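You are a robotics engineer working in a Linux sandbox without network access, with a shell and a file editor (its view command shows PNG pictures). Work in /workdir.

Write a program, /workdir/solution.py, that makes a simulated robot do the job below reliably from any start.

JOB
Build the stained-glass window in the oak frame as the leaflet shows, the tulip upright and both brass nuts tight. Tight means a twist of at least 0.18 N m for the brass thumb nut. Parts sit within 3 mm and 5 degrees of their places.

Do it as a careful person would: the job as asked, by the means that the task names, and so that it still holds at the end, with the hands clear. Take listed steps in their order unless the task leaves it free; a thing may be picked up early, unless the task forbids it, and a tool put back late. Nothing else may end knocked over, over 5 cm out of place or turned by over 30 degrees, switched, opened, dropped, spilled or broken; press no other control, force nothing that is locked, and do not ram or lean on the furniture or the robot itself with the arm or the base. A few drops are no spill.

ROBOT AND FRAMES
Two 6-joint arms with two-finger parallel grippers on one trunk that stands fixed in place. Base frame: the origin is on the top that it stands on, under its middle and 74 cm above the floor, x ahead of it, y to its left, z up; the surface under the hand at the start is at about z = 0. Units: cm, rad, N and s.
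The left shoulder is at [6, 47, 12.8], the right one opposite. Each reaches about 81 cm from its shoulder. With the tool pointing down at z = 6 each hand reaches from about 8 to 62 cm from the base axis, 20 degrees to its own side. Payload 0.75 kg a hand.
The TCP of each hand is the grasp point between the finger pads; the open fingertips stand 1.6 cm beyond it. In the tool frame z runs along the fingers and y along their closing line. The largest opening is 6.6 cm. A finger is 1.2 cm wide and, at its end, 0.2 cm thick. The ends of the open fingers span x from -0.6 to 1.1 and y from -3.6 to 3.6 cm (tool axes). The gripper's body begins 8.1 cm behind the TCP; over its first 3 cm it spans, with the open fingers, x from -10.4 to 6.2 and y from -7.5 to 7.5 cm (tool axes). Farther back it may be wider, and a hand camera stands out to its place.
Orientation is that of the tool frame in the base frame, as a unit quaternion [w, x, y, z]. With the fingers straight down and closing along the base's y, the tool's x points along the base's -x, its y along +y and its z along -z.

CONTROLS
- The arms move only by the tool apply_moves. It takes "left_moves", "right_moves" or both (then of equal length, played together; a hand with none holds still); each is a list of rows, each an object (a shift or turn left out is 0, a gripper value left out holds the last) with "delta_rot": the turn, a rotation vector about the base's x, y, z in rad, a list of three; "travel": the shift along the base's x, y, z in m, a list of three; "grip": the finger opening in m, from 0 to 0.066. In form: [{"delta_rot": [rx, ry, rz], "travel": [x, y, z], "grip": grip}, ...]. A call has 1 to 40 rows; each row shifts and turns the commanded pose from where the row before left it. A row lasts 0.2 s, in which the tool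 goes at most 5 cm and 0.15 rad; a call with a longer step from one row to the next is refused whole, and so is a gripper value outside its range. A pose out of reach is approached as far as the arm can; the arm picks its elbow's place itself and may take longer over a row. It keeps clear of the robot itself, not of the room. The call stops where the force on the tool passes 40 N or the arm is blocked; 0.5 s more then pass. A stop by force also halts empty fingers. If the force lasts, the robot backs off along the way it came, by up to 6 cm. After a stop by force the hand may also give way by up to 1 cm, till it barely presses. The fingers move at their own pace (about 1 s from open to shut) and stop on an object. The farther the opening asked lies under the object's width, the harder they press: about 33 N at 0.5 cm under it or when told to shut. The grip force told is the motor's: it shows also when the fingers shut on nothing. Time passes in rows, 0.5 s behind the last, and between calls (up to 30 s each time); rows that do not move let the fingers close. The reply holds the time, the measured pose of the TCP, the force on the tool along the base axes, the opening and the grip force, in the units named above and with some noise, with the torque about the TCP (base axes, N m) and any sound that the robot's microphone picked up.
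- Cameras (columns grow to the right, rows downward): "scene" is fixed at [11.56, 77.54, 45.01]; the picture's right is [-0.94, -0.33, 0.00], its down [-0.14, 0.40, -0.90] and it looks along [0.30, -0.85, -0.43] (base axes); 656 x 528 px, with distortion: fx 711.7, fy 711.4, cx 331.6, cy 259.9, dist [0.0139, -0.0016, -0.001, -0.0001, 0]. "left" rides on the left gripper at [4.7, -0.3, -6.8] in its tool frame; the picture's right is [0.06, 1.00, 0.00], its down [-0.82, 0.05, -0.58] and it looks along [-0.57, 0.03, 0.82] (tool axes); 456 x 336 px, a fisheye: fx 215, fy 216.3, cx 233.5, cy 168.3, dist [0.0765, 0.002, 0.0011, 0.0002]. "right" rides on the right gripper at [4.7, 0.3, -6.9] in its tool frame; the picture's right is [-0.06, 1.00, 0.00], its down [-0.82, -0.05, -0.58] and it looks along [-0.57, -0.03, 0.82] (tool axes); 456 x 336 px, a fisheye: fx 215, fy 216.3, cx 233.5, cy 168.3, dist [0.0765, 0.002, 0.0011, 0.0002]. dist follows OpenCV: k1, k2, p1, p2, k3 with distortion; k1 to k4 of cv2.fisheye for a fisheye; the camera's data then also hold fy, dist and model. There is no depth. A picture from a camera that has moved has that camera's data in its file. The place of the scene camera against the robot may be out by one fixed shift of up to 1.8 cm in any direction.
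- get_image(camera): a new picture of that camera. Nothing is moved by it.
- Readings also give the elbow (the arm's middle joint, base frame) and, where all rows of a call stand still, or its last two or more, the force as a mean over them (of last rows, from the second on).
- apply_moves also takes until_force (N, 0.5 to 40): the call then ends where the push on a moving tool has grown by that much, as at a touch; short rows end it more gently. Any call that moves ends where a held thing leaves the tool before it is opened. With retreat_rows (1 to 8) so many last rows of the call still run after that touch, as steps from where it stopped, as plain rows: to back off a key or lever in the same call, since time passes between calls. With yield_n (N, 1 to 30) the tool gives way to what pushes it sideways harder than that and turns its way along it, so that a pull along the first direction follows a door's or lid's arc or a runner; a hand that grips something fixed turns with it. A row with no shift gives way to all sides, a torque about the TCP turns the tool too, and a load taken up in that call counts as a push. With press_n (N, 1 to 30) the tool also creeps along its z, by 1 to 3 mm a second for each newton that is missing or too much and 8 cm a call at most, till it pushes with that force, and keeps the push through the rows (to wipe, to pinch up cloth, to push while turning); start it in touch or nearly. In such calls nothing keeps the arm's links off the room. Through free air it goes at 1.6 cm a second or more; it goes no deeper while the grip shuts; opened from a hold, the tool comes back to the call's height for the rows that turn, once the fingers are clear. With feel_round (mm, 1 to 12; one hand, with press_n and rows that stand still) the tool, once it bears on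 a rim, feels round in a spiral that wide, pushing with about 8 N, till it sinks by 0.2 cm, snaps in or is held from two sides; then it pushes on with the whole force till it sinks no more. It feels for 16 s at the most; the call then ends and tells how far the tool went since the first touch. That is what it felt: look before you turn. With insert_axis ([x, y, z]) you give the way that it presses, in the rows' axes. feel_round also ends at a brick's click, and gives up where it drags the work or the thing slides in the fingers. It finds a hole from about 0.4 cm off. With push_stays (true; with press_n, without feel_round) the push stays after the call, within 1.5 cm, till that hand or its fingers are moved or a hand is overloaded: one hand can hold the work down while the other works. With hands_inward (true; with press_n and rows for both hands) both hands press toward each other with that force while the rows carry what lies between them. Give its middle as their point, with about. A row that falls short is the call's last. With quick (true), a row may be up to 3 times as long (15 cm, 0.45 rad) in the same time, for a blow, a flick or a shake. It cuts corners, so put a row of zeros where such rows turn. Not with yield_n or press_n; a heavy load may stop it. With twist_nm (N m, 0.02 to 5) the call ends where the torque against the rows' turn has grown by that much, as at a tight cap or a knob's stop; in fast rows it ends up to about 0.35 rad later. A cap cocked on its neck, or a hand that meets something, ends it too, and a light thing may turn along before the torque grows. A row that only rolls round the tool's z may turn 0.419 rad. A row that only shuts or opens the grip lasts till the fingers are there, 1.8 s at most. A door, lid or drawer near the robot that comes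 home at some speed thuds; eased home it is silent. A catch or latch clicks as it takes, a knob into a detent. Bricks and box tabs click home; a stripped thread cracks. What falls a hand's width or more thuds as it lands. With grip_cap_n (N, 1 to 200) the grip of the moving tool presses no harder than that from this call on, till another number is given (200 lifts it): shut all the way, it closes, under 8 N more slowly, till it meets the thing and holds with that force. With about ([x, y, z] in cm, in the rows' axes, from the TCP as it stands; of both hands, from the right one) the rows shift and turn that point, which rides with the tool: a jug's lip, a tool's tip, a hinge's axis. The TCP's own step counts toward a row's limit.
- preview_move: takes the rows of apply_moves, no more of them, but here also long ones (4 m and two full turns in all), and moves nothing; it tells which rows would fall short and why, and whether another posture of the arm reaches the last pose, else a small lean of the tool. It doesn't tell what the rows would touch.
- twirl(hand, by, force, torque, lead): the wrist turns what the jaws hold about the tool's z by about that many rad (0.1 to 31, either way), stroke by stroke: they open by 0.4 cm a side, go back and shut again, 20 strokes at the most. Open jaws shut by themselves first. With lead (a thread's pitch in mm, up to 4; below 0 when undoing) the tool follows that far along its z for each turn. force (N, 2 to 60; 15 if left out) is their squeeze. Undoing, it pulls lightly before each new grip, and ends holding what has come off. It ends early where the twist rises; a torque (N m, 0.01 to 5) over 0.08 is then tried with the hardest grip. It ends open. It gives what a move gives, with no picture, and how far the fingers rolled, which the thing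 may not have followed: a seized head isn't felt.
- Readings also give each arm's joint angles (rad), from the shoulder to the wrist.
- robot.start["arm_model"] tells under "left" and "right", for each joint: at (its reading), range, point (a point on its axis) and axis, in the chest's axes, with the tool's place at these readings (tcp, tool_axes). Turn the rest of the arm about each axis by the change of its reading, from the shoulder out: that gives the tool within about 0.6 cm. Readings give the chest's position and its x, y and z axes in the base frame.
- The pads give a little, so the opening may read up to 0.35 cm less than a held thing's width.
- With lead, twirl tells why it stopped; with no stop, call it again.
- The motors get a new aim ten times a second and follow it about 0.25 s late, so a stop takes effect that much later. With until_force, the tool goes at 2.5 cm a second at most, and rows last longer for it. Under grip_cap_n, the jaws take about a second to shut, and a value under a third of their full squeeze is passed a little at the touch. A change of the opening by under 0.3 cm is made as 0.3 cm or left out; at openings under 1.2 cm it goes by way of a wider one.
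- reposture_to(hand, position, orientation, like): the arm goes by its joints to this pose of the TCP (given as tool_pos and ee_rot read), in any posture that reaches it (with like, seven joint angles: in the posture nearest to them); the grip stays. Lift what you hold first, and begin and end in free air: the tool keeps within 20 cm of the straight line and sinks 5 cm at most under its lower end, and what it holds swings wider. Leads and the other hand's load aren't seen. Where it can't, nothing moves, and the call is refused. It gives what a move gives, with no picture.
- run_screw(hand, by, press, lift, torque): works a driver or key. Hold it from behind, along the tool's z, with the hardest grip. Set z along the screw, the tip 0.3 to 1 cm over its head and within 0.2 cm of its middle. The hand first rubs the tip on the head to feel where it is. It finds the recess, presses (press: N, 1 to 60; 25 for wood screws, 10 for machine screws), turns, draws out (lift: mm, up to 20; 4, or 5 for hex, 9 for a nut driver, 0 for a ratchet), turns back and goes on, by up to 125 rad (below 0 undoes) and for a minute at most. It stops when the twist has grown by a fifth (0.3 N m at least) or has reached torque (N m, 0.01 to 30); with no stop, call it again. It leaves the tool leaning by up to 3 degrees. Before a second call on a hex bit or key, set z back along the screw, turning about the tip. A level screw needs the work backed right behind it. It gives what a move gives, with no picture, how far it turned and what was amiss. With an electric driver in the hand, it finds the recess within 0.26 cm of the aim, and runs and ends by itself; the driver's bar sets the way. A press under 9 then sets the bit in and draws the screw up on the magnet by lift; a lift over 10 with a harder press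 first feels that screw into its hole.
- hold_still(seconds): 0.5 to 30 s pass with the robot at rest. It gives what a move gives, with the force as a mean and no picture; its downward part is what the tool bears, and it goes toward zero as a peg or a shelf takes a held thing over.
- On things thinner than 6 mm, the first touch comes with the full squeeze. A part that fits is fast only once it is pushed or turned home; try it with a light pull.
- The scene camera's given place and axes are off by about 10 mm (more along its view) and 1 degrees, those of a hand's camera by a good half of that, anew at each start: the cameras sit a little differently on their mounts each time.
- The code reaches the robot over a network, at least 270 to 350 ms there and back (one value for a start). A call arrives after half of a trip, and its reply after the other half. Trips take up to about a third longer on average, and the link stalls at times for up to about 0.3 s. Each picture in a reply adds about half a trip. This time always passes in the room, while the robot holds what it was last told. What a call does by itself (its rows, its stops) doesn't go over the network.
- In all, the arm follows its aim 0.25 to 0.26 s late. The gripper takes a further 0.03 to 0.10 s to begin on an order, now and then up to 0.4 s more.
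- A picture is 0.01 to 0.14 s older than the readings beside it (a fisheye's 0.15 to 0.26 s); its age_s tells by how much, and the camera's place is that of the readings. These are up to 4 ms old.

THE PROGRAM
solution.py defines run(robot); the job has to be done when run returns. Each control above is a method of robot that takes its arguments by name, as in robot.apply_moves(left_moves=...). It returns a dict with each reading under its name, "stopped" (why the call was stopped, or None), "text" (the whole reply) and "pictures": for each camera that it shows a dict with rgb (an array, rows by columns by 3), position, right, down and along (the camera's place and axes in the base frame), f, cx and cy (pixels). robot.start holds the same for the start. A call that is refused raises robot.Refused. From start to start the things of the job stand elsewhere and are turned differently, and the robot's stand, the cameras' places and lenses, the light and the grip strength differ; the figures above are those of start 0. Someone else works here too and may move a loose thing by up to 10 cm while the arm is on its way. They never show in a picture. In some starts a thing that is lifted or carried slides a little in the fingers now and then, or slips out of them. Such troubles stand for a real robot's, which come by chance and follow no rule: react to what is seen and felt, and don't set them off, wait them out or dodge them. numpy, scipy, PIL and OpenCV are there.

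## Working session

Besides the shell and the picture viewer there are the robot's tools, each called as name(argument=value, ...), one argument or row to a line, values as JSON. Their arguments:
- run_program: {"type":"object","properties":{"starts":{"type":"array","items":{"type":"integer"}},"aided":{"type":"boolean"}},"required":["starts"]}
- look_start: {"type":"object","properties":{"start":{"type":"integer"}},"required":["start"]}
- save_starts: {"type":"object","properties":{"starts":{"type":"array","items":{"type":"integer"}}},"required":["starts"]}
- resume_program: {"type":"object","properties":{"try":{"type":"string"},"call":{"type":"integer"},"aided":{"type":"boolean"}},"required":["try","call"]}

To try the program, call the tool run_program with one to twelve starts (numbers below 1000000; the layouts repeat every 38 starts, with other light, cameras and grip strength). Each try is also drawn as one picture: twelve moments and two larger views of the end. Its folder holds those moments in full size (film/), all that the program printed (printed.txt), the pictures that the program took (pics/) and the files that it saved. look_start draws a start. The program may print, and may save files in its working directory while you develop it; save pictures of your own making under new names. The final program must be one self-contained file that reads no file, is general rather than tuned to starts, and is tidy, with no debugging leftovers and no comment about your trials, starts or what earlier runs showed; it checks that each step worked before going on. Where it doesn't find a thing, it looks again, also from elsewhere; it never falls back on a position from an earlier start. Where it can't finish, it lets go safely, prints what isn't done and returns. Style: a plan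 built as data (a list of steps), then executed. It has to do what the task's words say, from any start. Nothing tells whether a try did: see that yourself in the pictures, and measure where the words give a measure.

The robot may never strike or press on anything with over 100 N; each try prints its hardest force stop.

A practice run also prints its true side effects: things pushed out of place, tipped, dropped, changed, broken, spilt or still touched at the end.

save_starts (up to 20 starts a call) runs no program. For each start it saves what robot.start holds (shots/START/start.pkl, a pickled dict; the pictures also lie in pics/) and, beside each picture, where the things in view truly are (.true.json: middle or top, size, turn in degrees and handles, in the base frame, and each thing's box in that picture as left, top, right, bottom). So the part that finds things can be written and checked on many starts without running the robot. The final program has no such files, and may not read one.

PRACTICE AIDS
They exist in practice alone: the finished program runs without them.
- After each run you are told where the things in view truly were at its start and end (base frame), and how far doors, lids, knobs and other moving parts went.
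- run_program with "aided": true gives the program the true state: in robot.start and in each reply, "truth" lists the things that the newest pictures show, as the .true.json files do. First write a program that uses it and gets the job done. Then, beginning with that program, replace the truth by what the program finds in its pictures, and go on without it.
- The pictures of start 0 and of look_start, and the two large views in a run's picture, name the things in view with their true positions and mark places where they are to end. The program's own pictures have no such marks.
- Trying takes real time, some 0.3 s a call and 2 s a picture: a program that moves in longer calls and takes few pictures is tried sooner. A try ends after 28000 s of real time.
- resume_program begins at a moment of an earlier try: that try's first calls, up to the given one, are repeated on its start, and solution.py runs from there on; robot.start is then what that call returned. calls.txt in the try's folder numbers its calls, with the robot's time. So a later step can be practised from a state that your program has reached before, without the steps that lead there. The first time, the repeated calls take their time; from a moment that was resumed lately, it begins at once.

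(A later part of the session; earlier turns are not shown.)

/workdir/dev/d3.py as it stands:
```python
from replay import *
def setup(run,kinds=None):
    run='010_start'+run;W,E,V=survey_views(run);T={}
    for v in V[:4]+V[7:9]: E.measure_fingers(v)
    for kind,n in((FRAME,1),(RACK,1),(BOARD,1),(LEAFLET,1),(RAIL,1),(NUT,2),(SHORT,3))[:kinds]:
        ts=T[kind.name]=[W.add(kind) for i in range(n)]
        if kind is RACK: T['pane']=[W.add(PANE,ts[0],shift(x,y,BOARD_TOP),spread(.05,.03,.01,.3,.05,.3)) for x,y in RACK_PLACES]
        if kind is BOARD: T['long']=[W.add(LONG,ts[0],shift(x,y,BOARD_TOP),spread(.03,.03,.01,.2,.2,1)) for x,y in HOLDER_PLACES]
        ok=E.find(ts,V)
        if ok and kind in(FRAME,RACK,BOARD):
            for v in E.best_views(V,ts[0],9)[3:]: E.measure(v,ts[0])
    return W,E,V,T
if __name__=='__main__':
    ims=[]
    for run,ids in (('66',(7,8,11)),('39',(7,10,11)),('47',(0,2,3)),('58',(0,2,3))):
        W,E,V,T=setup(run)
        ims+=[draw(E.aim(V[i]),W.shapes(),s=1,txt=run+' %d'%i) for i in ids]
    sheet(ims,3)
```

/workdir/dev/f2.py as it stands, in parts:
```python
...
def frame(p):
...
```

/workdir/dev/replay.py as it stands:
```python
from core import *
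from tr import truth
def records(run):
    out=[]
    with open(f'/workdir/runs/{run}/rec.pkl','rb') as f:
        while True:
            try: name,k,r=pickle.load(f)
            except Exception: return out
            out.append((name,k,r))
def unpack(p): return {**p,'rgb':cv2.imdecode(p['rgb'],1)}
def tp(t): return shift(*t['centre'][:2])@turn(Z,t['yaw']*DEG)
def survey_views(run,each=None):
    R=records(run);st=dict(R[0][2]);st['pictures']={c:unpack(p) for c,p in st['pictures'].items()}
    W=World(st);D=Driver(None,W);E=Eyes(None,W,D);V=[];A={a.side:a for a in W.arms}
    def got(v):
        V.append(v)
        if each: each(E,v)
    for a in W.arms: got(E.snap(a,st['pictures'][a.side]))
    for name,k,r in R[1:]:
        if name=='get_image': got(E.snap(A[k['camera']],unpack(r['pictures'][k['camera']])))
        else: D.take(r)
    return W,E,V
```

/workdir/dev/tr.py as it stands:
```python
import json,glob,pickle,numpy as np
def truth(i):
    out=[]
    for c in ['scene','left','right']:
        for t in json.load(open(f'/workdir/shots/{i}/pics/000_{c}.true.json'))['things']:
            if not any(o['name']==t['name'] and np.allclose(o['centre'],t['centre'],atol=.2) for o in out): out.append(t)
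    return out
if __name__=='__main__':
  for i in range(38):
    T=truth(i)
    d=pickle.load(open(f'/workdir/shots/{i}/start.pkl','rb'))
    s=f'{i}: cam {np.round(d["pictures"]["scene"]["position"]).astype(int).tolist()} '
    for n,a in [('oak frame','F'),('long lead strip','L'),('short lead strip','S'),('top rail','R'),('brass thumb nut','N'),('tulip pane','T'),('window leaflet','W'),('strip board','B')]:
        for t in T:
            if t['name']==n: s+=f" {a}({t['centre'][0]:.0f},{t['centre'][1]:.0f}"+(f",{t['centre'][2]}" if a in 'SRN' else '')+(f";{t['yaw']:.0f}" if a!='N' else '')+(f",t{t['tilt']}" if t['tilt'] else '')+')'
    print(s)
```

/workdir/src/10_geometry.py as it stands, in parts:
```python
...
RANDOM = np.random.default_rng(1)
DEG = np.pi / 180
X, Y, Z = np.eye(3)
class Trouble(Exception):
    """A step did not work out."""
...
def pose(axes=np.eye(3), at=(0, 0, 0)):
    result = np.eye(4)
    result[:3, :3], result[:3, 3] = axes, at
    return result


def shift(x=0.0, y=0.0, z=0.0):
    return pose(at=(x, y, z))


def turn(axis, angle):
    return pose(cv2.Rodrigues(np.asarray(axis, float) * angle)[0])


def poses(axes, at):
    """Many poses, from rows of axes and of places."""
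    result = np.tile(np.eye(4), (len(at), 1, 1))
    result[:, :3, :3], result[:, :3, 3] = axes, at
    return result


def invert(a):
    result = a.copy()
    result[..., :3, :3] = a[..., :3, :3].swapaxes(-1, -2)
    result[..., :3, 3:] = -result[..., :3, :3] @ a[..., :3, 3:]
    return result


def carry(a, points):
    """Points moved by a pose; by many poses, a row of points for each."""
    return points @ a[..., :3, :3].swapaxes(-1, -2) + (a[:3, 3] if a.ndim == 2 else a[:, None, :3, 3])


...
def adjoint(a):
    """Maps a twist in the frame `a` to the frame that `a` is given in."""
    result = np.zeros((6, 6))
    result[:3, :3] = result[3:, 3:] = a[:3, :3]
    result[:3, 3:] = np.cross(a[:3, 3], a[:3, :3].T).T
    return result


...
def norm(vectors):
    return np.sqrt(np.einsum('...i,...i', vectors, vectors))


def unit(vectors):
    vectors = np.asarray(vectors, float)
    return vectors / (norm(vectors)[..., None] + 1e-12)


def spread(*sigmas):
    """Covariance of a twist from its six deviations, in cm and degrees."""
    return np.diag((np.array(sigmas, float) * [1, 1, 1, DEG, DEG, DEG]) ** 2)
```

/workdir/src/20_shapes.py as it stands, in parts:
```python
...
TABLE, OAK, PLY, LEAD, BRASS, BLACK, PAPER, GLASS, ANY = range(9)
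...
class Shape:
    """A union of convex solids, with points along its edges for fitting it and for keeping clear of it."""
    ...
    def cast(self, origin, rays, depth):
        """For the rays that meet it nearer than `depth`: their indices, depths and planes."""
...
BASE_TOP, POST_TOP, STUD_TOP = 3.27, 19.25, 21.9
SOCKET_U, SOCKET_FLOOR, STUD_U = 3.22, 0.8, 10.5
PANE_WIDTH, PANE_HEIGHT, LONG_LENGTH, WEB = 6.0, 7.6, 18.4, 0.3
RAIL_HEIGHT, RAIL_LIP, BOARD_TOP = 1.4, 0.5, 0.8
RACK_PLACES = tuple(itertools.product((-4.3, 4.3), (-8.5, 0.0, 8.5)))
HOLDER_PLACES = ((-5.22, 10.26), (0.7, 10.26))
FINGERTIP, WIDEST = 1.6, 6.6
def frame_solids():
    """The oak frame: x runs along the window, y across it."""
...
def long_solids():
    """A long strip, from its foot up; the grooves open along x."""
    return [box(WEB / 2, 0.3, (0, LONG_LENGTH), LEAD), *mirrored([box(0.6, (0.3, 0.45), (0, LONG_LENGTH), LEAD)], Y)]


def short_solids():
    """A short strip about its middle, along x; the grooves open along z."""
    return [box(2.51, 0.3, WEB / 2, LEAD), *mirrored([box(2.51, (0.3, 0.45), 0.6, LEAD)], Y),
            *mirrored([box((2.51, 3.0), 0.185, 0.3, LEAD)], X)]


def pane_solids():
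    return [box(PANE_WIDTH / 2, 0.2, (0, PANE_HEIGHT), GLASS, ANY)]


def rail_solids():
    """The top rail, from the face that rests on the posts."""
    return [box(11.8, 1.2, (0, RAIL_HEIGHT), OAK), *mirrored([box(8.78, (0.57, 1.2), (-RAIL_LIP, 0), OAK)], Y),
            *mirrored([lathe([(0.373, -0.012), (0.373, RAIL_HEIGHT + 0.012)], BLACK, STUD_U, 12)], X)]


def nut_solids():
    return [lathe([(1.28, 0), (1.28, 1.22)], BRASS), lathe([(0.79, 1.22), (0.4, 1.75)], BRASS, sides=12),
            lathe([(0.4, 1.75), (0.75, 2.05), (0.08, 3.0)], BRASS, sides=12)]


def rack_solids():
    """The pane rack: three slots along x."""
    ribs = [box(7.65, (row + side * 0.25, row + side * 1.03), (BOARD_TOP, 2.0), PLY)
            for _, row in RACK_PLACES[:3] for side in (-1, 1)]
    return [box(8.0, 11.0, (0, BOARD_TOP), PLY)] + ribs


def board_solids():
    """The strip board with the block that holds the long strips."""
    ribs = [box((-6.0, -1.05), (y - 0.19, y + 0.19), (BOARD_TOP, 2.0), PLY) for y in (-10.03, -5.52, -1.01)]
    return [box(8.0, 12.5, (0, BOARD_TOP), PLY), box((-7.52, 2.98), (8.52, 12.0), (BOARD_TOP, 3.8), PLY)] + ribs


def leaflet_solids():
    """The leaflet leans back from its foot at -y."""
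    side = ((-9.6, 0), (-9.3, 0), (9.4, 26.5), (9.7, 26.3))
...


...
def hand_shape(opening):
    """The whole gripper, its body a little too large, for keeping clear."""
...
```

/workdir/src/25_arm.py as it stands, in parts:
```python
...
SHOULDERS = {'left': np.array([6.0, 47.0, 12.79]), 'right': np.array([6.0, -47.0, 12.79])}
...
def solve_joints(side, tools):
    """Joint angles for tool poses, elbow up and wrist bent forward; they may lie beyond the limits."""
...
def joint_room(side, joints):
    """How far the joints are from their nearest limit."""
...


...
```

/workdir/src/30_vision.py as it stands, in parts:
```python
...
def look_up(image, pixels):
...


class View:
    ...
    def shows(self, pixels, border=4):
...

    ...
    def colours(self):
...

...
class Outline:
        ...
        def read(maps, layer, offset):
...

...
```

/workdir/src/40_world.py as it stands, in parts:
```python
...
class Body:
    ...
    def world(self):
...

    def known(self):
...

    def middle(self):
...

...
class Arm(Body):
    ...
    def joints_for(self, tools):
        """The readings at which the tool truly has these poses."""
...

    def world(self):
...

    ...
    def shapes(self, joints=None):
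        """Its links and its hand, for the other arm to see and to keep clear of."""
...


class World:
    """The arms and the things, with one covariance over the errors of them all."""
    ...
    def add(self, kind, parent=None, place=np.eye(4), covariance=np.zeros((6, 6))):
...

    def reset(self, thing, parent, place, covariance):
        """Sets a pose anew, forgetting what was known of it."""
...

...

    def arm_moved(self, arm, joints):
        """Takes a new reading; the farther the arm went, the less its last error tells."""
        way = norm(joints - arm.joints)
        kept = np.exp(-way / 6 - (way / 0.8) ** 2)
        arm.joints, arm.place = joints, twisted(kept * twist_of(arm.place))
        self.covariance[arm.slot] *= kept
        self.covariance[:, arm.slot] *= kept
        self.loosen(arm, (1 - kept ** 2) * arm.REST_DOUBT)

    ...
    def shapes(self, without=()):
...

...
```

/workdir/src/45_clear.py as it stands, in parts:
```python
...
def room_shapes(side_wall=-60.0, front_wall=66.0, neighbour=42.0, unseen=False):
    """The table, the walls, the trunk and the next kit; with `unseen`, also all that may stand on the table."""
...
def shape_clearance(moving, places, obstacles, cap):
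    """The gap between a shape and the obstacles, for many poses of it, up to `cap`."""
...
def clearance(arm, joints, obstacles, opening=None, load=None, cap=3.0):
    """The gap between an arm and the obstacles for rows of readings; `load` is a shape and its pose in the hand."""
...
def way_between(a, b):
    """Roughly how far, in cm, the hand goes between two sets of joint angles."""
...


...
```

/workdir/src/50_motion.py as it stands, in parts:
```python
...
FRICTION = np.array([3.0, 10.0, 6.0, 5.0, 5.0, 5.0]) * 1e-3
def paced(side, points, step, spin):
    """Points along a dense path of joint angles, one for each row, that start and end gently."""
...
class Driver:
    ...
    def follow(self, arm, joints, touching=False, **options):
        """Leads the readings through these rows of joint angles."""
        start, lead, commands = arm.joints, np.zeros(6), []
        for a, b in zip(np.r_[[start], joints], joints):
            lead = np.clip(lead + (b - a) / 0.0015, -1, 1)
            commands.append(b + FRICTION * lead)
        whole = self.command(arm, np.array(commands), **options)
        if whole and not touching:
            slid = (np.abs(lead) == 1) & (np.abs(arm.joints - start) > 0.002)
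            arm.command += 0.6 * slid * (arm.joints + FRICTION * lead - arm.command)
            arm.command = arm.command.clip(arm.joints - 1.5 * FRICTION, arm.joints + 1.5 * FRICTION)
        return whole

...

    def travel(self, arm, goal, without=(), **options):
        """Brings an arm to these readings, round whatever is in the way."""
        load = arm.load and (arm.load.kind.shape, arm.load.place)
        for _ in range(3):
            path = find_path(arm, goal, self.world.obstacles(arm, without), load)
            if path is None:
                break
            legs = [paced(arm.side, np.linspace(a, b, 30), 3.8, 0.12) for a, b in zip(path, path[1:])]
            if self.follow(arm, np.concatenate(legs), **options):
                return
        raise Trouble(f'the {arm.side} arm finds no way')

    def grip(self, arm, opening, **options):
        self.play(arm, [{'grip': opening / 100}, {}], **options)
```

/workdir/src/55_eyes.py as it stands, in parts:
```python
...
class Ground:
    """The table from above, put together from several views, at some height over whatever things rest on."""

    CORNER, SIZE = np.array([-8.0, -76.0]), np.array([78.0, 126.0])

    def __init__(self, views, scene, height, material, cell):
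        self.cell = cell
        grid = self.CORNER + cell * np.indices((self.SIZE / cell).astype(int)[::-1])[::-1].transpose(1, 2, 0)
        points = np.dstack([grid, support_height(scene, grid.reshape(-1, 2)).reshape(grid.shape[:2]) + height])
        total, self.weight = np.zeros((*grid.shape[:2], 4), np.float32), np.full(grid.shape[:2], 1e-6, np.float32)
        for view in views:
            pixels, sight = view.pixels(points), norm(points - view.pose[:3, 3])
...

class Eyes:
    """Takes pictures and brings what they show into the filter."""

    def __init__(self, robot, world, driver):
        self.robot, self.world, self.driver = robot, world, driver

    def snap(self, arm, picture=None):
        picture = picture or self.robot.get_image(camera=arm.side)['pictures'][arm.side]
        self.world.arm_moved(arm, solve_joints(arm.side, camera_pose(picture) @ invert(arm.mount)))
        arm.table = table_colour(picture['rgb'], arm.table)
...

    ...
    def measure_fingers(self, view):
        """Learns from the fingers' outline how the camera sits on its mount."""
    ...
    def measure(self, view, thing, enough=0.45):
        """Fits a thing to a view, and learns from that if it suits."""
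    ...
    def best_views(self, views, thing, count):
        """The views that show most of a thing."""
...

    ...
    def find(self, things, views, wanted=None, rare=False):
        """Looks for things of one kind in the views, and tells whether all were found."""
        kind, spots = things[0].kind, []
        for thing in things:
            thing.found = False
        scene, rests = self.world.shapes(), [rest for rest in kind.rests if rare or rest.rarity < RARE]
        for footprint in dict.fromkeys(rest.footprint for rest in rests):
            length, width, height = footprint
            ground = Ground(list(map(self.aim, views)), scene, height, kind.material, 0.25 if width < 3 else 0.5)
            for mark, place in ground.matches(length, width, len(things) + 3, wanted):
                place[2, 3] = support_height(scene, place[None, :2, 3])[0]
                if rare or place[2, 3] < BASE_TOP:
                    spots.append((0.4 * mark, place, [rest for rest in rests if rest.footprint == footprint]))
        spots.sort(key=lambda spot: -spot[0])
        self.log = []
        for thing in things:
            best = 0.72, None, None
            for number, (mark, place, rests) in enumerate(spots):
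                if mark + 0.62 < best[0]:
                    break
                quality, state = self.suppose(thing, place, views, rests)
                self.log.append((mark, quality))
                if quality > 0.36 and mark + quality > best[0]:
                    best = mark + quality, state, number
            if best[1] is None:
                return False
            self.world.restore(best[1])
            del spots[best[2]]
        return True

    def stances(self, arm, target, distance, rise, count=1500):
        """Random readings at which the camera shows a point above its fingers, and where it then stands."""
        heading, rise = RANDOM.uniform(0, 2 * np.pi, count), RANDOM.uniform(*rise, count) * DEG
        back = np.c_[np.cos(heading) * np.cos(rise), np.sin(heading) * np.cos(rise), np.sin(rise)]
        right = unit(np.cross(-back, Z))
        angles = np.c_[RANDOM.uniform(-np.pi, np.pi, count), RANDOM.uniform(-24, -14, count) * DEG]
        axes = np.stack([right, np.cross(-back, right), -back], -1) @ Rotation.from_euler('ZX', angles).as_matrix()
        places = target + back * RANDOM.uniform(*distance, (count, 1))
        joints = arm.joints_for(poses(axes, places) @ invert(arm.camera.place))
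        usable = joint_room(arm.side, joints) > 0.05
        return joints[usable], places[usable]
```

View /workdir/tmp/s.png

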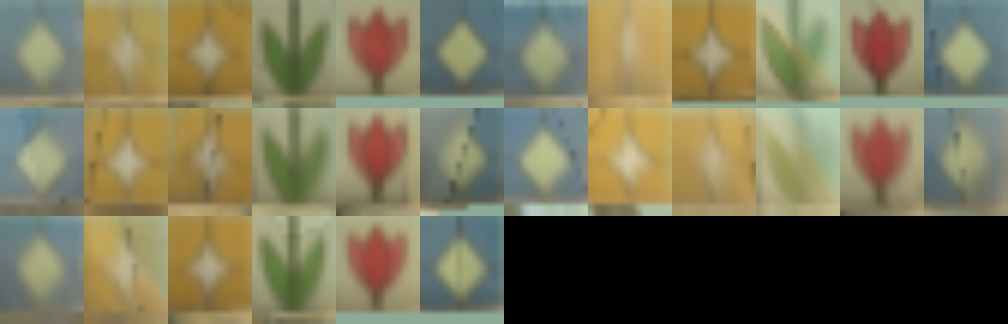

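```bash
cd /workdir
cat > src/35_kinds.py <<'E'


# ---------------------------------------------------------------- the things of the job

# A thing rests in one of a few ways. Each gives its pose against the middle of its footprint, the
# footprint's length, width and height, how far the pose may be off that, and how rare it is.
Rest = namedtuple('Rest', 'place footprint doubt rarity', defaults=(0.0,))
# A grip is the tool's pose against the thing, the width between the fingers and how poor the hold is.
Grip = namedtuple('Grip', 'tool width cost places')
# The twins of a kind are the turns that leave its shape as it is.
Kind = namedtuple('Kind', 'name shape material rests twins grips', defaults=((), ()))
RARE = 0.05
PAD = np.array([0.35, 0.0, 0.9])
FLAT = spread(0.9, 0.9, 0.01, 0.03, 0.03, 3.5)
BOTH_WAYS = np.eye(4), turn(Z, np.pi)


def grips(closing, along, width, spots, leans, cost=0.0, places=True):
    """Grips that close along one axis and come along another, leaned about the first by so many degrees."""
    result = []
    for (*spot, extra), lean, y in itertools.product(spots, leans, (closing, -closing)):
        z = carry(turn(closing, lean * DEG), along)
        axes = np.stack([np.cross(y, z), y, z], 1)
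        result.append(Grip(pose(axes, spot - axes @ PAD), width, cost + extra, places))
    return result


def half_turns(middle):
    return [shift(z=middle) @ turn(axis, np.pi) @ shift(z=-middle) for axis in (0 * X, X, Y, Z)]


FRAME = Kind('oak frame', Shape(frame_solids()), OAK, [Rest(np.eye(4), (26.0, 8.6, BASE_TOP), FLAT)])
RACK = Kind('pane rack', Shape(rack_solids()), PLY, [Rest(np.eye(4), (16.0, 22.0, BOARD_TOP), FLAT)])
BOARD = Kind('strip board', Shape(board_solids()), PLY, [Rest(way, (16.0, 25.0, BOARD_TOP), FLAT) for way in BOTH_WAYS])
LEAFLET = Kind('leaflet', Shape(leaflet_solids(), 0.4), PAPER, [])
RAIL = Kind(
    'top rail', Shape(rail_solids()), OAK,
    [Rest(shift(z=RAIL_LIP + 0.1), (23.6, 2.4, 1.6), spread(0.6, 0.4, 0.4, 4, 2.5, 2.5))]
    + [Rest(way @ shift(y=0.2, z=0.9) @ turn(X, 22 * DEG), (23.6, 2.4, 1.6), spread(0.6, 0.4, 0.4, 4, 1.5, 2.5), 0.02)
       for way in BOTH_WAYS],
    BOTH_WAYS,
    grips(Y, -Z, 2.4, [(0, 0, 0.8, 0), (3, 0, 0.8, 1), (6, 0, 0.8, 3)], range(-60, 61, 10)))
NUT = Kind(
    'brass nut', Shape(nut_solids()), BRASS,
    [Rest(np.eye(4), (2.3, 2.3, 1.2), spread(0.4, 0.4, 0.2, 3, 3, 0.1))],
    [turn(Z, angle * DEG) for angle in range(0, 360, 15)],
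    grips(Y, -Z, 2.56, [(0, 0, 0.85, 0)], range(0, 61, 10)))
SHORT = Kind(
    'short strip', Shape(short_solids()), LEAD,
    [Rest(shift(z=0.6), (5.6, 1.1, 0.8), spread(0.4, 0.3, 0.25, 5, 8, 5)),
     Rest(shift(z=0.45) @ turn(X, np.pi / 2), (5.6, 1.1, 0.8), spread(0.4, 0.25, 0.3, 5, 5, 8), 0.04)],
    half_turns(0.0),
    grips(Y, -Z, 0.9, [(0, 0, 0.4, 0), (1.2, 0, 0.4, 1)], range(-50, 51, 10))
    + grips(Z, -Y, 1.2, [(0, 0.4, 0, 1), (1.6, 0.4, 0, 0)], range(-45, 46, 15), places=False))
LONG = Kind(
    'long strip', Shape(long_solids()), LEAD, [], half_turns(LONG_LENGTH / 2),
    grips(X, -Z, 1.2, [(0, 0, 9.2, 0), (0, 0, 12, 1), (0, 0, 15, 2)], range(50, 91, 10))
    + grips(X, -Z, 1.2, [(0, 0, 17.3, 3)], range(0, 91, 15))
    + grips(Y, -Z, 0.9, [(0, 0, 17.3, 3)], range(0, 91, 15)))
PANE = Kind(
    'pane', Shape(pane_solids()), GLASS, [], BOTH_WAYS,
    grips(Y, -Z, 0.4, [(0, 0, 6.8, 0), (1.3, 0, 6.8, 0.5)], range(-50, 51, 10))
    + grips(Y, -Z, 0.4, [(2.0, 0, 3.8, 0), (2.0, 0, 2.2, 0.5), (2.0, 0, 5.5, 0.5)], range(45, 106, 15), places=False))
E
python3 - <<'E'
p='src/55_eyes.py';s=open(p).read()
s=s.replace("CORNER, SIZE = np.array([-8.0, -76.0]), np.array([78.0, 126.0])","CORNER, SIZE = np.array([-8.0, -76.0]), np.array([82.0, 136.0])")
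s=s.replace('''        self.log = []
''','').replace('''                self.log.append((mark, quality))
''','')
s=s.replace('''    def stances(self, arm, target, distance, rise, count=1500):''','''    def face_colours(self, pane, views):
        """The colours over a pane's face, and the heights at which they lie."""
        grid = np.array(list(itertools.product(np.linspace(-2.6, 2.6, 12), [0], np.linspace(1.4, 6.2, 14))))
        total, weight = np.zeros(grid.shape), np.zeros(len(grid))
        for view in map(self.aim, views):
            off_face = carry(invert(pane.world()), view.pose[:3, 3])[1]
            points = carry(pane.world(), grid + 0.2 * np.sign(off_face) * Y)
            pixels, sight = view.pixels(points), norm(points - view.pose[:3, 3])
            free = view.cast(view.rays(pixels), self.world.shapes() + view.robot_parts)[0] > sight - 0.3
            share = (free & view.shows(pixels)) * (abs(off_face) / sight ** 2) ** 3
            total += share[:, None] * look_up(view.colours(), pixels[None])[0]
            weight += share
        return total[weight > 0, :2] / weight[weight > 0, None], grid[weight > 0, 2]

    def stances(self, arm, target, distance, rise, count=3000):''')
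s+='''
    def go_to_see(self, arm, points, distance, rise, dislike=None, keep_off=(), scene=None):
        """Takes the camera to where it sees these points; `dislike` rates the directions from them to it."""
        target = np.mean(points, 0)
        joints, places = self.stances(arm, target, distance, rise)
        cost = 0.5 * norm(places - target) + 0.08 * way_between(joints, arm.joints)
        order = np.argsort(cost + (dislike(unit(places - target)) if dislike else 0))[:400]
        obstacles = self.world.obstacles(arm) + list(keep_off)
        scene = (self.world.shapes() if scene is None else scene) + self.world.room[-3:] + list(keep_off)
        failures = 0
        for batch in np.array_split(order, 10):
            for index in batch[clearance(arm, joints[batch], obstacles) > 2.4] if len(batch) else ():
                if in_sight(places[index], points, scene) > 0.6:
                    try:
                        self.driver.travel(arm, joints[index])
                        return unit(places[index] - target)
                    except Trouble:
                        failures += 1
                        if failures > 2:
                            return None
        return None
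'''
s=s.replace('''class Eyes:''','''def in_sight(eye, points, scene):
    """The share of the points that nothing hides from there."""
    rays, hidden = unit(points - eye), np.zeros(len(points), bool)
    for shape, place in scene:
        hidden[shape.cast(carry(invert(place), eye), rays @ place[:3, :3], norm(points - eye) - 1.5)[0]] = True
    return 1 - hidden.mean()


class Eyes:''')
open(p,'w').write(s)
p='src/50_motion.py';s=open(p).read()
s=s.replace('''            slid = (np.abs(lead) == 1) & (np.abs(arm.joints - start) > 0.002)
''','''            slid = (np.abs(lead) == 1) & (np.abs(joints - start).max(0) > 0.004)
''')
s=s.replace('''    def travel(self, arm, goal''','''    def settle(self, arm, target, onward, **options):
        """Brings the tool to a pose such that every joint arrives turning as it will on the way onward."""
        goal = arm.joints_for(target)
        way = arm.joints_for(shift(*onward) @ target) - goal
        before = goal - np.where(way < 0, -1, 1) * np.maximum(np.abs(way), 1.6 * FRICTION)
        legs = [paced(arm.side, np.linspace(a, b, 12), 1.2, 0.07) for a, b in ((arm.joints, before), (before, goal))]
        return self.follow(arm, np.concatenate(legs), **options)

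    def travel(self, arm, goal''')
s=s.replace('''        raise Trouble(f'the {arm.side} arm finds no way')
''','''        raise Trouble(f'the {arm.side} arm finds no way')

    def park(self, arm):
        outward = np.sign(SHOULDERS[arm.side][1])
        goal = solve_joints(arm.side, shift(30, 42 * outward, 33) @ turn(Z, -0.3 * outward) @ turn(Y, np.pi - 0.3))
        if way_between(arm.joints, goal) > 6:
            self.travel(arm, goal)
''')
open(p,'w').write(s)
E
cat > src/57_survey.py <<'E'


# ---------------------------------------------------------------- finding everything

SURVEY_SPOTS = {'left': ((30, 22), (45, 12), (32, -3), (18, 5), (30, 32)),
                'right': ((30, -8), (48, -15), (45, -42), (25, -45), (12, -22), (28, -25))}
PANE_COLOURS = {'blue pane': (0.07, 0.05), 'amber pane': (0.36, -0.46),
                'leaf pane': (0.13, -0.22), 'tulip pane': (0.41, -0.11)}


class Survey:
    """Looks over the whole table and enters the things in the world."""

    def __init__(self, world, driver, eyes):
        self.world, self.driver, self.eyes = world, driver, eyes
        self.frame, self.rack, self.board, self.leaflet = (world.add(kind) for kind in (FRAME, RACK, BOARD, LEAFLET))
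        self.panes = [world.add(PANE, self.rack, shift(x, y, BOARD_TOP), spread(0.08, 0.03, 0.01, 0.4, 0.05, 0.3))
                      for x, y in RACK_PLACES]
        for x, y in HOLDER_PLACES:
            world.add(LONG, self.board, shift(x, y, BOARD_TOP), spread(0.04, 0.04, 0.01, 0.5, 0.5, 1.5))
        self.loose = [[world.add(kind) for _ in range(count)] for kind, count in ((RAIL, 1), (NUT, 2), (SHORT, 3))]

    def sweep(self, arm, scatter=0.0):
        """Views from above of an arm's side of the table."""
        self.driver.park(arm.other)
        views = []
        for spot in SURVEY_SPOTS[arm.side]:
            point = np.r_[spot + RANDOM.normal(0, scatter, 2), 0.0]
            if self.eyes.go_to_see(arm, [point], (32, 44), (62, 89), lambda back: 25 * norm(back[:, :2]), scene=[]) is not None:
                views.append(self.eyes.snap(arm))
        return views

    def run(self, start):
        views = [self.eyes.snap(arm, start['pictures'][arm.side]) for arm in self.world.arms]
        for attempt in range(3):
            for arm in self.world.arms:
                own = self.sweep(arm, 4.0 * attempt)
                for view in own[:3]:
                    self.eyes.measure_fingers(view)
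                views += own
            if self.enter(views):
                return
            views = views[-6:]
        raise Trouble('the frame, the rack or the strip board was not found')

    def enter(self, views):
        for stand in (self.frame, self.rack, self.board):
            if not stand.found and self.eyes.find([stand], views):
                for view in self.eyes.best_views(views, stand, 9)[3:]:
                    self.eyes.measure(view, stand)
        if not (self.frame.found and self.rack.found and self.board.found and self.name_panes(views)):
            return False
        self.find_leaflet(views)
        self.find_walls(views)
        for things in self.loose:
            self.eyes.find(things, views)
        return True

    def name_panes(self, views):
        names = [step.part for step in PLAN if step.part in PANE_COLOURS]
        faces = [self.eyes.face_colours(pane, views) for pane in self.panes]
        if min(len(colours) for colours, _ in faces) < 60:
            return False
        misses = [[norm(colours.mean(0) - PANE_COLOURS[name]) ** 2 for name in names] for colours, _ in faces]
        for pane, index, face in zip(self.panes, linear_sum_assignment(misses)[1], faces):
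            pane.name = names[index]
            set_upright(self.world, pane, *face)
        return True

    def find_leaflet(self, views):
        """The leaflet stands on the side of the paper's patch that faces the robot."""
        ground = Ground(list(map(self.eyes.aim, views)), self.world.shapes(), 0.0, PAPER, 0.5)
        _, labels, sizes, _ = cv2.connectedComponentsWithStats(np.uint8(ground.suits > 0.6))
        if len(sizes) < 2 or sizes[1:, -1].max() < 300:
            return
        paper = ground.points[labels == 1 + sizes[1:, -1].argmax()]
        feet = []
        for heading in np.arange(-135, -45, 1.0) * DEG:
            local = carry(turn(Z, -heading), paper)
            feet.append((local[local[:, 1] < local[:, 1].min() + 1.5], heading))
        foot, heading = max(feet, key=lambda entry: len(entry[0]))
        place = turn(Z, heading) @ shift((foot[:, 0].min() + foot[:, 0].max()) / 2, foot[:, 1].min() + 9.6)
        self.world.reset(self.leaflet, None, place, spread(0.5, 0.5, 0.01, 0.03, 0.03, 1.0))

    def find_walls(self, views):
        """The walls stand no nearer than where the table is seen to end."""
        ground = Ground(list(map(self.eyes.aim, views)), self.world.shapes(), 0.0, TABLE, 0.5)
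        table, (x, y, _) = ground.suits > 0.6, ground.points.transpose(2, 0, 1)
        rows, columns = table.sum(1) > 30, (table & (y < 0)).sum(0) > 30
        self.world.room = room_shapes(y[rows].min() + 0.5, x[:, columns].max() - 0.5, self.rack.middle()[1] + 20)


def set_upright(world, pane, colours, heights):
    """Turns a pane's own axes over if its tulip or its leaves show that it stands on its head."""
    marks = {'tulip pane': colours[:, 0], 'leaf pane': colours[:, 1]}.get(pane.name)
    if marks is not None and np.corrcoef(marks, heights)[0, 1] < -0.1:
        world.relabel(pane, half_turns(PANE_HEIGHT / 2)[1])
E
python3 - <<'E'
p='/workdir/src/40_world.py';s=open(p).read()
s=s.replace('''    def arm_moved(self, arm, joints):''','''    def relabel(self, thing, twin):
        """Gives a thing other axes, which leave its shape where it is."""
        change = np.eye(len(self.covariance))
        change[thing.slot, thing.slot] = adjoint(invert(twin))
        thing.place, self.covariance = thing.place @ twin, change @ self.covariance @ change.T

    def arm_moved(self, arm, joints):''')
open(p,'w').write(s)
E
cat > src/90_run.py <<'E'


# ---------------------------------------------------------------- the plan

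# A step names what is done with which part, and the part's place in the frame.
Step = namedtuple('Step', 'action part place')
COLUMN, STRIP_LEVEL = 2 * SOCKET_U, BASE_TOP + PANE_HEIGHT + WEB / 2
PLAN = [
    Step('stand', 'long strip', shift(-SOCKET_U, 0, SOCKET_FLOOR)),
    Step('stand', 'long strip', shift(SOCKET_U, 0, SOCKET_FLOOR)),
    Step('slide', 'blue pane', shift(-COLUMN, 0, BASE_TOP)),
    Step('slide', 'leaf pane', shift(0, 0, BASE_TOP)),
    Step('slide', 'blue pane', shift(COLUMN, 0, BASE_TOP)),
    Step('slide', 'short strip', shift(-COLUMN, 0, STRIP_LEVEL)),
    Step('slide', 'short strip', shift(0, 0, STRIP_LEVEL)),
    Step('slide', 'short strip', shift(COLUMN, 0, STRIP_LEVEL)),
    Step('slide', 'amber pane', shift(-COLUMN, 0, STRIP_LEVEL + WEB / 2)),
    Step('slide', 'tulip pane', shift(0, 0, STRIP_LEVEL + WEB / 2)),
    Step('slide', 'amber pane', shift(COLUMN, 0, STRIP_LEVEL + WEB / 2)),
    Step('cap', 'top rail', shift(0, 0, POST_TOP)),
    Step('screw', 'brass nut', shift(-STUD_U, 0, POST_TOP + RAIL_HEIGHT)),
    Step('screw', 'brass nut', shift(STUD_U, 0, POST_TOP + RAIL_HEIGHT)),
]
E
cd dev; cat > d6.py <<'E'
from replay import *
for run in sys.argv[1:]:
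    W,E,V=survey_views('010_start'+run);S=Survey(W,E.driver,E);S.loose=[]
    for v in V[2:5]+V[7:10]: E.measure_fingers(v)
    print(run,S.enter(V),S.leaflet.middle(),np.arctan2(*S.leaflet.place[[1,0],0])/DEG,W.room[1][0].bounds[1,1],W.room[2][0].bounds[0,0],[(p.name[:2],int(p.place[2,2])) for p in S.panes],['%.2f'%np.corrcoef(c[:,int(p.name[0]=='l')],h)[0,1] for p in S.panes if p.name[0] in 'lt' for c,h in [E.face_colours(p,V)]])
E
(python3 d6.py 43 47 50 39 58 > ../tmp/a.txt 2>&1 &  python3 d6.py 52 63 66 69 59 > ../tmp/b.txt 2>&1; wait); cat ../tmp/a.txt ../tmp/b.txt
```

```text
43 True [56.96 28.85 13.25] -91.0 -55.5 71.0 [('bl', 1), ('am', 1), ('tu', 1), ('am', 1), ('le', 1), ('bl', 1)] ['0.25', '0.24']
47 True [58.56 15.32 13.25] -96.0 -65.0 72.5 [('bl', 1), ('am', 1), ('tu', 1), ('am', 1), ('le', 1), ('bl', 1)] ['0.33', '0.25']
50 True [56.25 16.41 13.25] -89.0 -65.5 67.0 [('bl', 1), ('am', 1), ('tu', 1), ('am', 1), ('le', 1), ('bl', 1)] ['0.36', '0.29']
39 True [56.84 18.15 13.25] -84.0 -56.0 71.5 [('bl', 1), ('am', 1), ('tu', 1), ('am', 1), ('le', 1), ('bl', 1)] ['0.30', '0.32']
58 True [57.31 30.4  13.25] -89.0 -55.5 72.0 [('bl', 1), ('am', 1), ('tu', 1), ('am', 1), ('le', 1), ('bl', 1)] ['0.33', '0.58']
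52 True [61.28  4.85 13.25] -91.0 -75.0 71.5 [('bl', 1), ('am', 1), ('tu', 1), ('am', 1), ('le', 1), ('bl', 1)] ['0.31', '0.28']
63 True [57.65 35.25 13.25] -90.0 -55.0 72.0 [('bl', 1), ('am', 1), ('tu', 1), ('am', 1), ('le', 1), ('bl', 1)] ['0.30', '0.43']
66 True [53.34 17.83 13.25] -86.0 -60.0 67.0 [('bl', 1), ('am', 1), ('tu', 1), ('am', 1), ('le', 1), ('bl', 1)] ['0.32', '0.29']
69 True [58.51 29.54 13.25] -93.0 -55.5 71.5 [('bl', 1), ('am', 1), ('tu', 1), ('am', 1), ('le', 1), ('bl', 1)] ['0.31', '0.23']
59 True [61.08 21.1  13.25] -91.0 -60.0 72.0 [('bl', 1), ('am', 1), ('tu', 1), ('am', 1), ('le', 1), ('bl', 1)] ['0.33', '0.35']
```

```bash
cd /workdir; cat > src/60_plan.py <<'E'


# ---------------------------------------------------------------- choosing grips

# A part comes straight down to its seat. `entry` is how high above it the part first meets its
# guides, and `drop` from how high it may be let go where the hand cannot follow it.
Seat = namedtuple('Seat', 'place entry drop')
Choice = namedtuple('Choice', 'cost arm grip')
HOVER, STAND_OFF = 2.0, 5.0
LIFTS = {'long strip': 4.0, 'pane': 3.0}


def opening_for(grip):
    return min(grip.width + 2.0, WIDEST)


def raised(places, heights):
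    """Each of the poses at each of the heights above it."""
    return np.array([shift(z=height) for height in heights]) @ places[:, None]


def path_costs(arm, tools, obstacles, opening, margin):
    """For rows of poses: what each pose costs for being near an obstacle or a joint's limit."""
    joints = arm.joints_for(tools)
    room = joint_room(arm.side, joints)
    gaps, usable = np.full(room.shape, -1.0), (room > 0.02).all(1) & (np.ptp(joints, axis=1) < 1.5).all(1)
    if usable.any():
        gaps[usable] = clearance(arm, joints[usable].reshape(-1, 6), obstacles, opening, cap=1.5).reshape(-1, tools.shape[1])
    return np.where(gaps > margin, 3.0 * (1 - np.minimum(room / 0.2, 1)) ** 2 + 1.5 * (1.5 - gaps) ** 2, np.inf)


class Planner:
    """Chooses hands and grips. It leaves the idle arm out of account, as that makes room when asked."""

    def __init__(self, world):
        self.world = world

    def surroundings(self, thing):
        return self.world.room + self.world.shapes([thing])

    def picks(self, thing, arm):
        """For each of the kind's grips the best way to take the thing with it from where it rests."""
        kind, obstacles, result = thing.kind, self.surroundings(thing), []
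        for width in dict.fromkeys(grip.width for grip in kind.grips):
            group = [grip for grip in kind.grips if grip.width == width]
            holds = np.array([twin @ grip.tool for grip in group for twin in kind.twins])
            tools = thing.world() @ holds
            way = np.stack([tools @ shift(z=-STAND_OFF), tools @ shift(z=-STAND_OFF / 2), tools,
                            shift(z=LIFTS.get(kind.name, 2.0)) @ tools], 1)
            costs = path_costs(arm, way, obstacles, opening_for(group[0]), 0.03).mean(1) + 1.5 * (1 + tools[:, 2, 2])
            for grip, own, options in zip(group, costs.reshape(len(group), -1), holds.reshape(len(group), -1, 4, 4)):
                result.append((grip, Choice(own.min() + grip.cost, arm, grip._replace(tool=options[own.argmin()]))))
        order = {id(grip): choice for grip, choice in result}
        return [order[id(grip)] for grip in kind.grips]

    def placings(self, thing, seat, arm, grips):
        """For each grip: the cost of seating the thing, its pose there, and how high above that it is let go."""
        kind, obstacles = thing.kind, self.surroundings(thing)
        places = seat.place @ np.array(kind.twins)
        heights = np.r_[np.arange(0, min(seat.drop, seat.entry) + 0.1, 0.5), seat.entry, seat.entry + HOVER]
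        result = [(np.inf, None, None)] * len(grips)
        for width in dict.fromkeys(grip.width for grip in grips):
            group = [number for number, grip in enumerate(grips) if grip.width == width and grip.places]
            if not group:
                continue
            tools = np.array([place @ grips[number].tool for number in group for place in places])
            costs = path_costs(arm, raised(tools, heights), obstacles, width + 0.4, 0.15)
            worst = np.maximum.accumulate(costs[:, ::-1], 1)[:, :1:-1] + heights[:-2]
            total = (worst.min(1) + 2.0 * (1 + tools[:, 2, 2]) * (kind is not LONG)).reshape(len(group), -1)
            for row, number in enumerate(group):
                twin = total[row].argmin()
                result[number] = total[row, twin], places[twin], heights[worst[row * len(places) + twin].argmin()]
        return result

    def second_grips(self, thing, held, grips):
        """The ways, as (index, grip), in which another hand can take these grips beside the one that holds."""
        options = [(number, grip._replace(tool=twin @ grip.tool))
                   for number, grip in enumerate(grips) for twin in thing.kind.twins]
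        tools = np.array([grip.tool for _, grip in options]).reshape(-1, 4, 4)
        giver, hand = [(hand_shape(round(held.width + 1.0, 1)), held.tool)], hand_shape(opening_for(grips[0]))
        gaps = np.min([shape_clearance(hand, tools @ shift(z=-back), giver, 1.0) for back in (0, 2, 4)], 0)
        apart = norm(carry(tools, -12 * Z[None])[:, 0] - carry(held.tool, -12 * Z))
        return [option for option, gap, far in zip(options, gaps, apart) if gap > 0.5 and far > 15]

    def meeting(self, thing, giver, held, grip, count=2500):
        """The giver's readings at which the other hand can take the thing with that grip; or None."""
        taker, obstacles = giver.other, self.surroundings(thing)
        spots = RANDOM.uniform((14, -22, 16), (40, 22, 42), (count, 3))
        places = poses(Rotation.random(count, RANDOM).as_matrix(), spots) @ shift(*-thing.kind.shape.middle)
        givers = giver.joints_for(places @ held.tool)
        takers = taker.joints_for(np.stack([places @ grip.tool, places @ grip.tool @ shift(z=-STAND_OFF)], 1))
        room = np.minimum(joint_room(giver.side, givers), joint_room(taker.side, takers).min(1))
        for index in np.argsort(-np.minimum(room, 0.35) + 0.002 * way_between(givers, giver.joints))[:40]:
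            load = thing.kind.shape, invert(held.tool)
            if (room[index] > 0.08 and clearance(giver, givers[index, None], obstacles, load=load)[0] > 2.9
                    and clearance(taker, takers[index], obstacles + giver.shapes(givers[index])[:2]).min() > 2.9):
                return givers[index]
        return None

    def takeover(self, thing, giver, held, costs):
        """The best grip for the other hand, given what each would cost it later, and where the hands meet."""
        good = [number for number in np.argsort(costs)[:24] if np.isfinite(costs[number])]
        options = good and self.second_grips(thing, held, [thing.kind.grips[number] for number in good])
        for number, grip in options[:8]:
            joints = self.meeting(thing, giver, held, grip)
            if joints is not None:
                return Choice(costs[good[number]], giver.other, grip), joints
        return None, None

    def seating_costs(self, thing, seat, arm):
        grips = thing.kind.grips
        return np.array([cost + grip.cost for grip, (cost, _, _) in zip(grips, self.placings(thing, seat, arm, grips))])

    def first_grip(self, thing, seat):
        """The hand and grip to take a thing with: one that also seats it, or else one to hand it over from."""
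        picks = {arm: self.picks(thing, arm) for arm in self.world.arms}
        seating = {arm: self.seating_costs(thing, seat, arm) for arm in self.world.arms}
        best = min((choice._replace(cost=choice.cost + later) for arm in picks
                    for choice, later in zip(picks[arm], seating[arm])), key=lambda choice: choice.cost)
        for arm in picks:
            least = seating[arm.other].min() + HAND_OVER_COST
            for choice in sorted(picks[arm], key=lambda choice: choice.cost):
                if not choice.cost + least < best.cost:
                    break
                second, _ = self.takeover(thing, arm, choice.grip, seating[arm.other])
                if second and choice.cost + second.cost + HAND_OVER_COST < best.cost:
                    best = choice._replace(cost=choice.cost + second.cost + HAND_OVER_COST)
        if not np.isfinite(best.cost):
            raise Trouble(f'no hand can bring the {thing.name} to its place')
        return best


HAND_OVER_COST = 6.0
E
cd dev; cat > lay2.py <<'E'
"""a world built from the truth of a layout, for planner tests"""
from core import *
from tr import truth
def tpose(t,dz=0): return shift(*t['centre'])@turn(Z,t['yaw']*DEG)@shift(z=dz)
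SH={9:(0,-10),12:(-5,-10),14:(0,-20),21:(0,-5),28:(-5,-5),19:(0,-10),16:(0,-10),32:(0,-10)}
def world_of(i):
    st=pickle.load(open(f'/workdir/shots/{i}/start.pkl','rb'));W=World(st);T=truth(i);S=Survey(W,None,None);g=lambda n:[t for t in T if t['name']==n];C=np.zeros((6,6))
    W.reset(S.frame,None,tpose(g('oak frame')[0],-11),C)
    t=g('tulip pane')[0];W.reset(S.rack,None,tpose(t,-4.6)@shift(-4.3,8.5),C)
    for p,n in zip(S.panes,['blue','leaf','amber','tulip','amber','blue']): p.name=n+' pane'
    a,b=sorted(g('long lead strip'),key=lambda t:-t['centre'][1]);W.reset(S.board,None,tpose(a,-10)@shift(5.22,-10.26),C)
    sx,sy=SH.get(i,(0,0));W.reset(S.leaflet,None,shift(57+sx,max(S.rack.middle()[1]-3,5))@turn(Z,-np.pi/2),C)
    W.room=room_shapes(-55.5+sy,71+sx,S.rack.middle()[1]+20)
    for ts,n in zip(S.loose,('top rail','brass thumb nut','short lead strip')):
        for th,t in zip(ts,g(n)):
            P=tpose(t)
            if t['tilt']>20: P=P@turn(X,t['tilt']*DEG)
            W.reset(th,None,P@shift(z={'top rail':-.45,'brass thumb nut':-1.5}.get(n,0)),C)
    return W,S
def seat_of(step,frame):
    z=step.place[2,3];P=frame.world()@step.place
    if step.action=='stand': return Seat(P,BASE_TOP-z,0)
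    if step.action=='slide': return Seat(P,POST_TOP-z+(.6 if 'short' in step.part else 0),11 if z<11.1 else 2)
    return Seat(P,STUD_TOP-z,0)
if __name__=='__main__':
  for i in map(int,sys.argv[1:]):
    W,S=world_of(i);P=Planner(W);out=[];t0=time.process_time()
    for step in PLAN:
        seat=seat_of(step,S.frame);c=[t for t in W.things if t.name==step.part and not t.built and t.known()]
        if not c: out.append('-');continue
        th=c[0]
        try:
            ch=P.first_grip(th,seat);cost,pl,h=P.placings(th,seat,ch.arm,[ch.grip])[0];s=ch.arm.side[0];g=ch.grip
            sec=P.seating_costs(th,seat,ch.arm.other)
            if cost>sec.min()+HAND_OVER_COST:
                c2,j=P.takeover(th,ch.arm,ch.grip,sec)
                if c2: s+='>';g=c2.grip;cost,pl,h=P.placings(th,seat,c2.arm,[g])[0]
            out.append('%s%s %.0f/%.0f/%d'%(step.part[0].upper(),s,ch.cost,h,np.arccos(-(pl@g.tool)[2,2].clip(-1,1))/DEG))
        except Trouble: out.append(step.part[0].upper()+' NONE')
        W.reset(th,S.frame,step.place,np.zeros((6,6)));th.built=True
    print(i,'%.0fs'%(time.process_time()-t0),' | '.join(out),flush=True)
E
time python3 lay2.py 0 9
```

```text
0 5s Lr 5/0/50 | Lr 2/0/50 | Bl 9/8/10 | Ll 8/4/29 | Bl 11/9/40 | Sl 7/0/0 | Sr 5/2/19 | Sr 7/0/0 | Al 2/0/10 | Tl 2/1/29 | Al 3/1/40 | Tr 1/0/19 | B NONE | Br 5/0/10
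9 4s Lr 1/0/50 | Lr 1/0/50 | B NONE | Lr 12/10/29 | Br 6/3/19 | Sr 4/1/10 | Sr 4/2/0 | Sr 4/1/10 | Ar 5/2/50 | T NONE | Ar 2/0/19 | Tr 0/0/0 | B NONE | B NONE
real	0m10.371s
user	0m9.198s
sys	0m1.159s
```

```bash
cd /workdir; python3 - <<'E'
p='src/35_kinds.py';s=open(p).read()
s=s.replace('''def grips(closing, along, width, spots, leans, cost=0.0, places=True):
    """Grips that close along one axis and come along another, leaned about the first by so many degrees."""
    result = []
    for (*spot, extra), lean, y in itertools.product(spots, leans, (closing, -closing)):
        z = carry(turn(closing, lean * DEG), along)
        axes = np.stack([np.cross(y, z), y, z], 1)
        result.append(Grip(pose(axes, spot - axes @ PAD), width, cost + extra, places))
    return result
''','''def grips(closing, along, width, spots, leans, depth=np.inf, places=True):
    """Grips on spots of (x, y, z, cost) that close along one axis and come along another, leaned about the first.

    The fingertips go no farther along the second axis than `depth`.
    """
    result = []
    for (*spot, cost), lean, y in itertools.product(spots, leans, (closing, -closing)):
        z = carry(turn(closing, lean * DEG), along)
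        axes = np.stack([np.cross(y, z), y, z], 1)
        tool = pose(axes, spot - axes @ PAD)
        too_deep = (carry(tool, np.array([(-0.3, 0, FINGERTIP), (0.97, 0, FINGERTIP)])) @ along).max() - depth
        result.append(Grip(shift(*-along * max(too_deep, 0)) @ tool, width, cost, places))
    return result
''')
s=s.replace("[(0, 0, 0.85, 0)], range(0, 61, 10)))","[(0, 0, 0.85, 0)], range(0, 61, 10), -0.22))")
s=s.replace("(1.2, 0, 0.4, 1)], range(-50, 51, 10))","(1.2, 0, 0.4, 1)], range(-50, 51, 10), 0.38)")
s=s.replace("range(-45, 46, 15), places=False))\nLONG","range(-45, 46, 15), 0.25, places=False))\nLONG")
s=s.replace("(1.6, 0.4, 0, 0)]","(1.6, 0.2, 0, 0)]").replace("(0, 0.4, 0, 1)","(0, 0.2, 0, 1)")
open(p,'w').write(s)
E
cd dev; cat > t.py <<'E'
from lay2 import *
W,S=world_of(9);P=Planner(W);L,R=W.arms
for k,step in enumerate(PLAN[:10]):
    seat=seat_of(step,S.frame);th=[t for t in W.things if t.name==step.part and not t.built and t.known()][0]
    if k in(2,9):
        print(th.middle(),seat.place[:3,3])
        f=lambda g:'%.1f,%.1f/%d%s'%(*carry(g.tool,PAD)[[0,2]],np.arctan2(-g.tool[0,2],-g.tool[2,2])/DEG,'+' if g.tool[2,0]*np.sign(-g.tool[0,2])>0 else '-')
        for a in W.arms:
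            print(a.side,'pick',[f(c.grip)+' %.0f'%c.cost for c in P.picks(th,a) if c.cost<99])
            print(a.side,'seat',[f(g)+' %.0f'%c for g,c in zip(th.kind.grips,P.seating_costs(th,seat,a)) if c<99])
    W.reset(th,S.frame,step.place,np.zeros((6,6)));th.built=True
E
python3 t.py
```

```text
[13.6  18.48  4.6 ] [ 36.98 -15.97   3.27]
left pick ['0.0,6.8/-40+ 1', '0.0,6.8/-40- 2', '0.0,6.8/-29+ 1', '0.0,6.8/-29- 1', '0.0,6.8/-20+ 1', '0.0,6.8/-20- 1', '0.0,6.8/-10+ 2', '0.0,6.8/-10- 2', '0.0,6.8/-10- 2', '0.0,6.8/-10+ 2', '0.0,6.8/-20- 1', '0.0,6.8/-20+ 1', '0.0,6.8/-29- 1', '0.0,6.8/-29+ 1', '0.0,6.8/-40- 2', '0.0,6.8/-40+ 1', '1.3,6.8/-50+ 3', '1.3,6.8/-40+ 2', '1.3,6.8/-40- 2', '1.3,6.8/-29+ 2', '1.3,6.8/-29- 1', '1.3,6.8/-20+ 2', '1.3,6.8/-20- 2', '-1.3,6.8/-10- 2', '-1.3,6.8/-10+ 3', '-1.3,6.8/-20- 2', '-1.3,6.8/-20+ 2', '-1.3,6.8/-29- 1', '-1.3,6.8/-29+ 1', '-1.3,6.8/-40+ 1']
left seat []
right pick []
right seat ['0.0,6.8/-50+ 12', '0.0,6.8/-50- 13', '0.0,6.8/-40+ 11', '0.0,6.8/-40- 12', '0.0,6.8/-29+ 10', '0.0,6.8/-29- 11', '0.0,6.8/-20+ 9', '0.0,6.8/-20- 10', '0.0,6.8/-10+ 5', '0.0,6.8/-10- 7', '0.0,6.8/0- 7', '0.0,6.8/0- 7', '0.0,6.8/10+ 7', '0.0,6.8/10- 5', '0.0,6.8/20+ 10', '0.0,6.8/20- 9', '0.0,6.8/29+ 11', '0.0,6.8/29- 10', '0.0,6.8/40+ 12', '0.0,6.8/40- 11', '0.0,6.8/50+ 13', '0.0,6.8/50- 12', '1.3,6.8/-50+ 12', '1.3,6.8/-50- 13', '1.3,6.8/-40+ 11', '1.3,6.8/-40- 12', '1.3,6.8/-29+ 10', '1.3,6.8/-29- 10', '1.3,6.8/-20+ 9', '1.3,6.8/-20- 9', '1.3,6.8/-10+ 11', '1.3,6.8/-10- 8', '1.3,6.8/0- 11', '1.3,6.8/0- 11', '1.3,6.8/10+ 12', '1.3,6.8/10- 11', '1.3,6.8/20+ 12', '1.3,6.8/20- 12', '1.3,6.8/29+ 13', '1.3,6.8/29- 12', '1.3,6.8/40+ 13', '1.3,6.8/40- 13', '1.3,6.8/50+ 14', '1.3,6.8/50- 14']
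[14.2  9.9  4.6] [ 43.3  -17.2   11.17]
left pick ['-1.3,6.8/-29- 3']
left seat []
right pick []
right seat ['0.0,6.8/-50- 4', '0.0,6.8/-40+ 4', '0.0,6.8/-40- 3', '0.0,6.8/-29+ 2', '0.0,6.8/-29- 2', '0.0,6.8/-20+ 1', '0.0,6.8/-20- 2', '0.0,6.8/-10+ 0', '0.0,6.8/-10- 1', '0.0,6.8/0- 1', '0.0,6.8/0- 1', '0.0,6.8/10+ 1', '0.0,6.8/10- 0', '0.0,6.8/20+ 2', '0.0,6.8/20- 1', '0.0,6.8/29+ 2', '0.0,6.8/29- 2', '0.0,6.8/40+ 3', '0.0,6.8/40- 4', '0.0,6.8/50+ 4', '1.3,6.8/-50- 5', '1.3,6.8/-40+ 3', '1.3,6.8/-40- 4', '1.3,6.8/-29+ 3', '1.3,6.8/-29- 3', '1.3,6.8/-20+ 2', '1.3,6.8/-20- 2', '1.3,6.8/-10+ 3', '1.3,6.8/-10- 2', '1.3,6.8/0- 4', '1.3,6.8/0- 3', '1.3,6.8/10+ 4', '1.3,6.8/10- 3', '1.3,6.8/20+ 4', '1.3,6.8/20- 3', '1.3,6.8/29+ 4', '1.3,6.8/29- 4', '1.3,6.8/40+ 5', '1.3,6.8/50+ 5']
```

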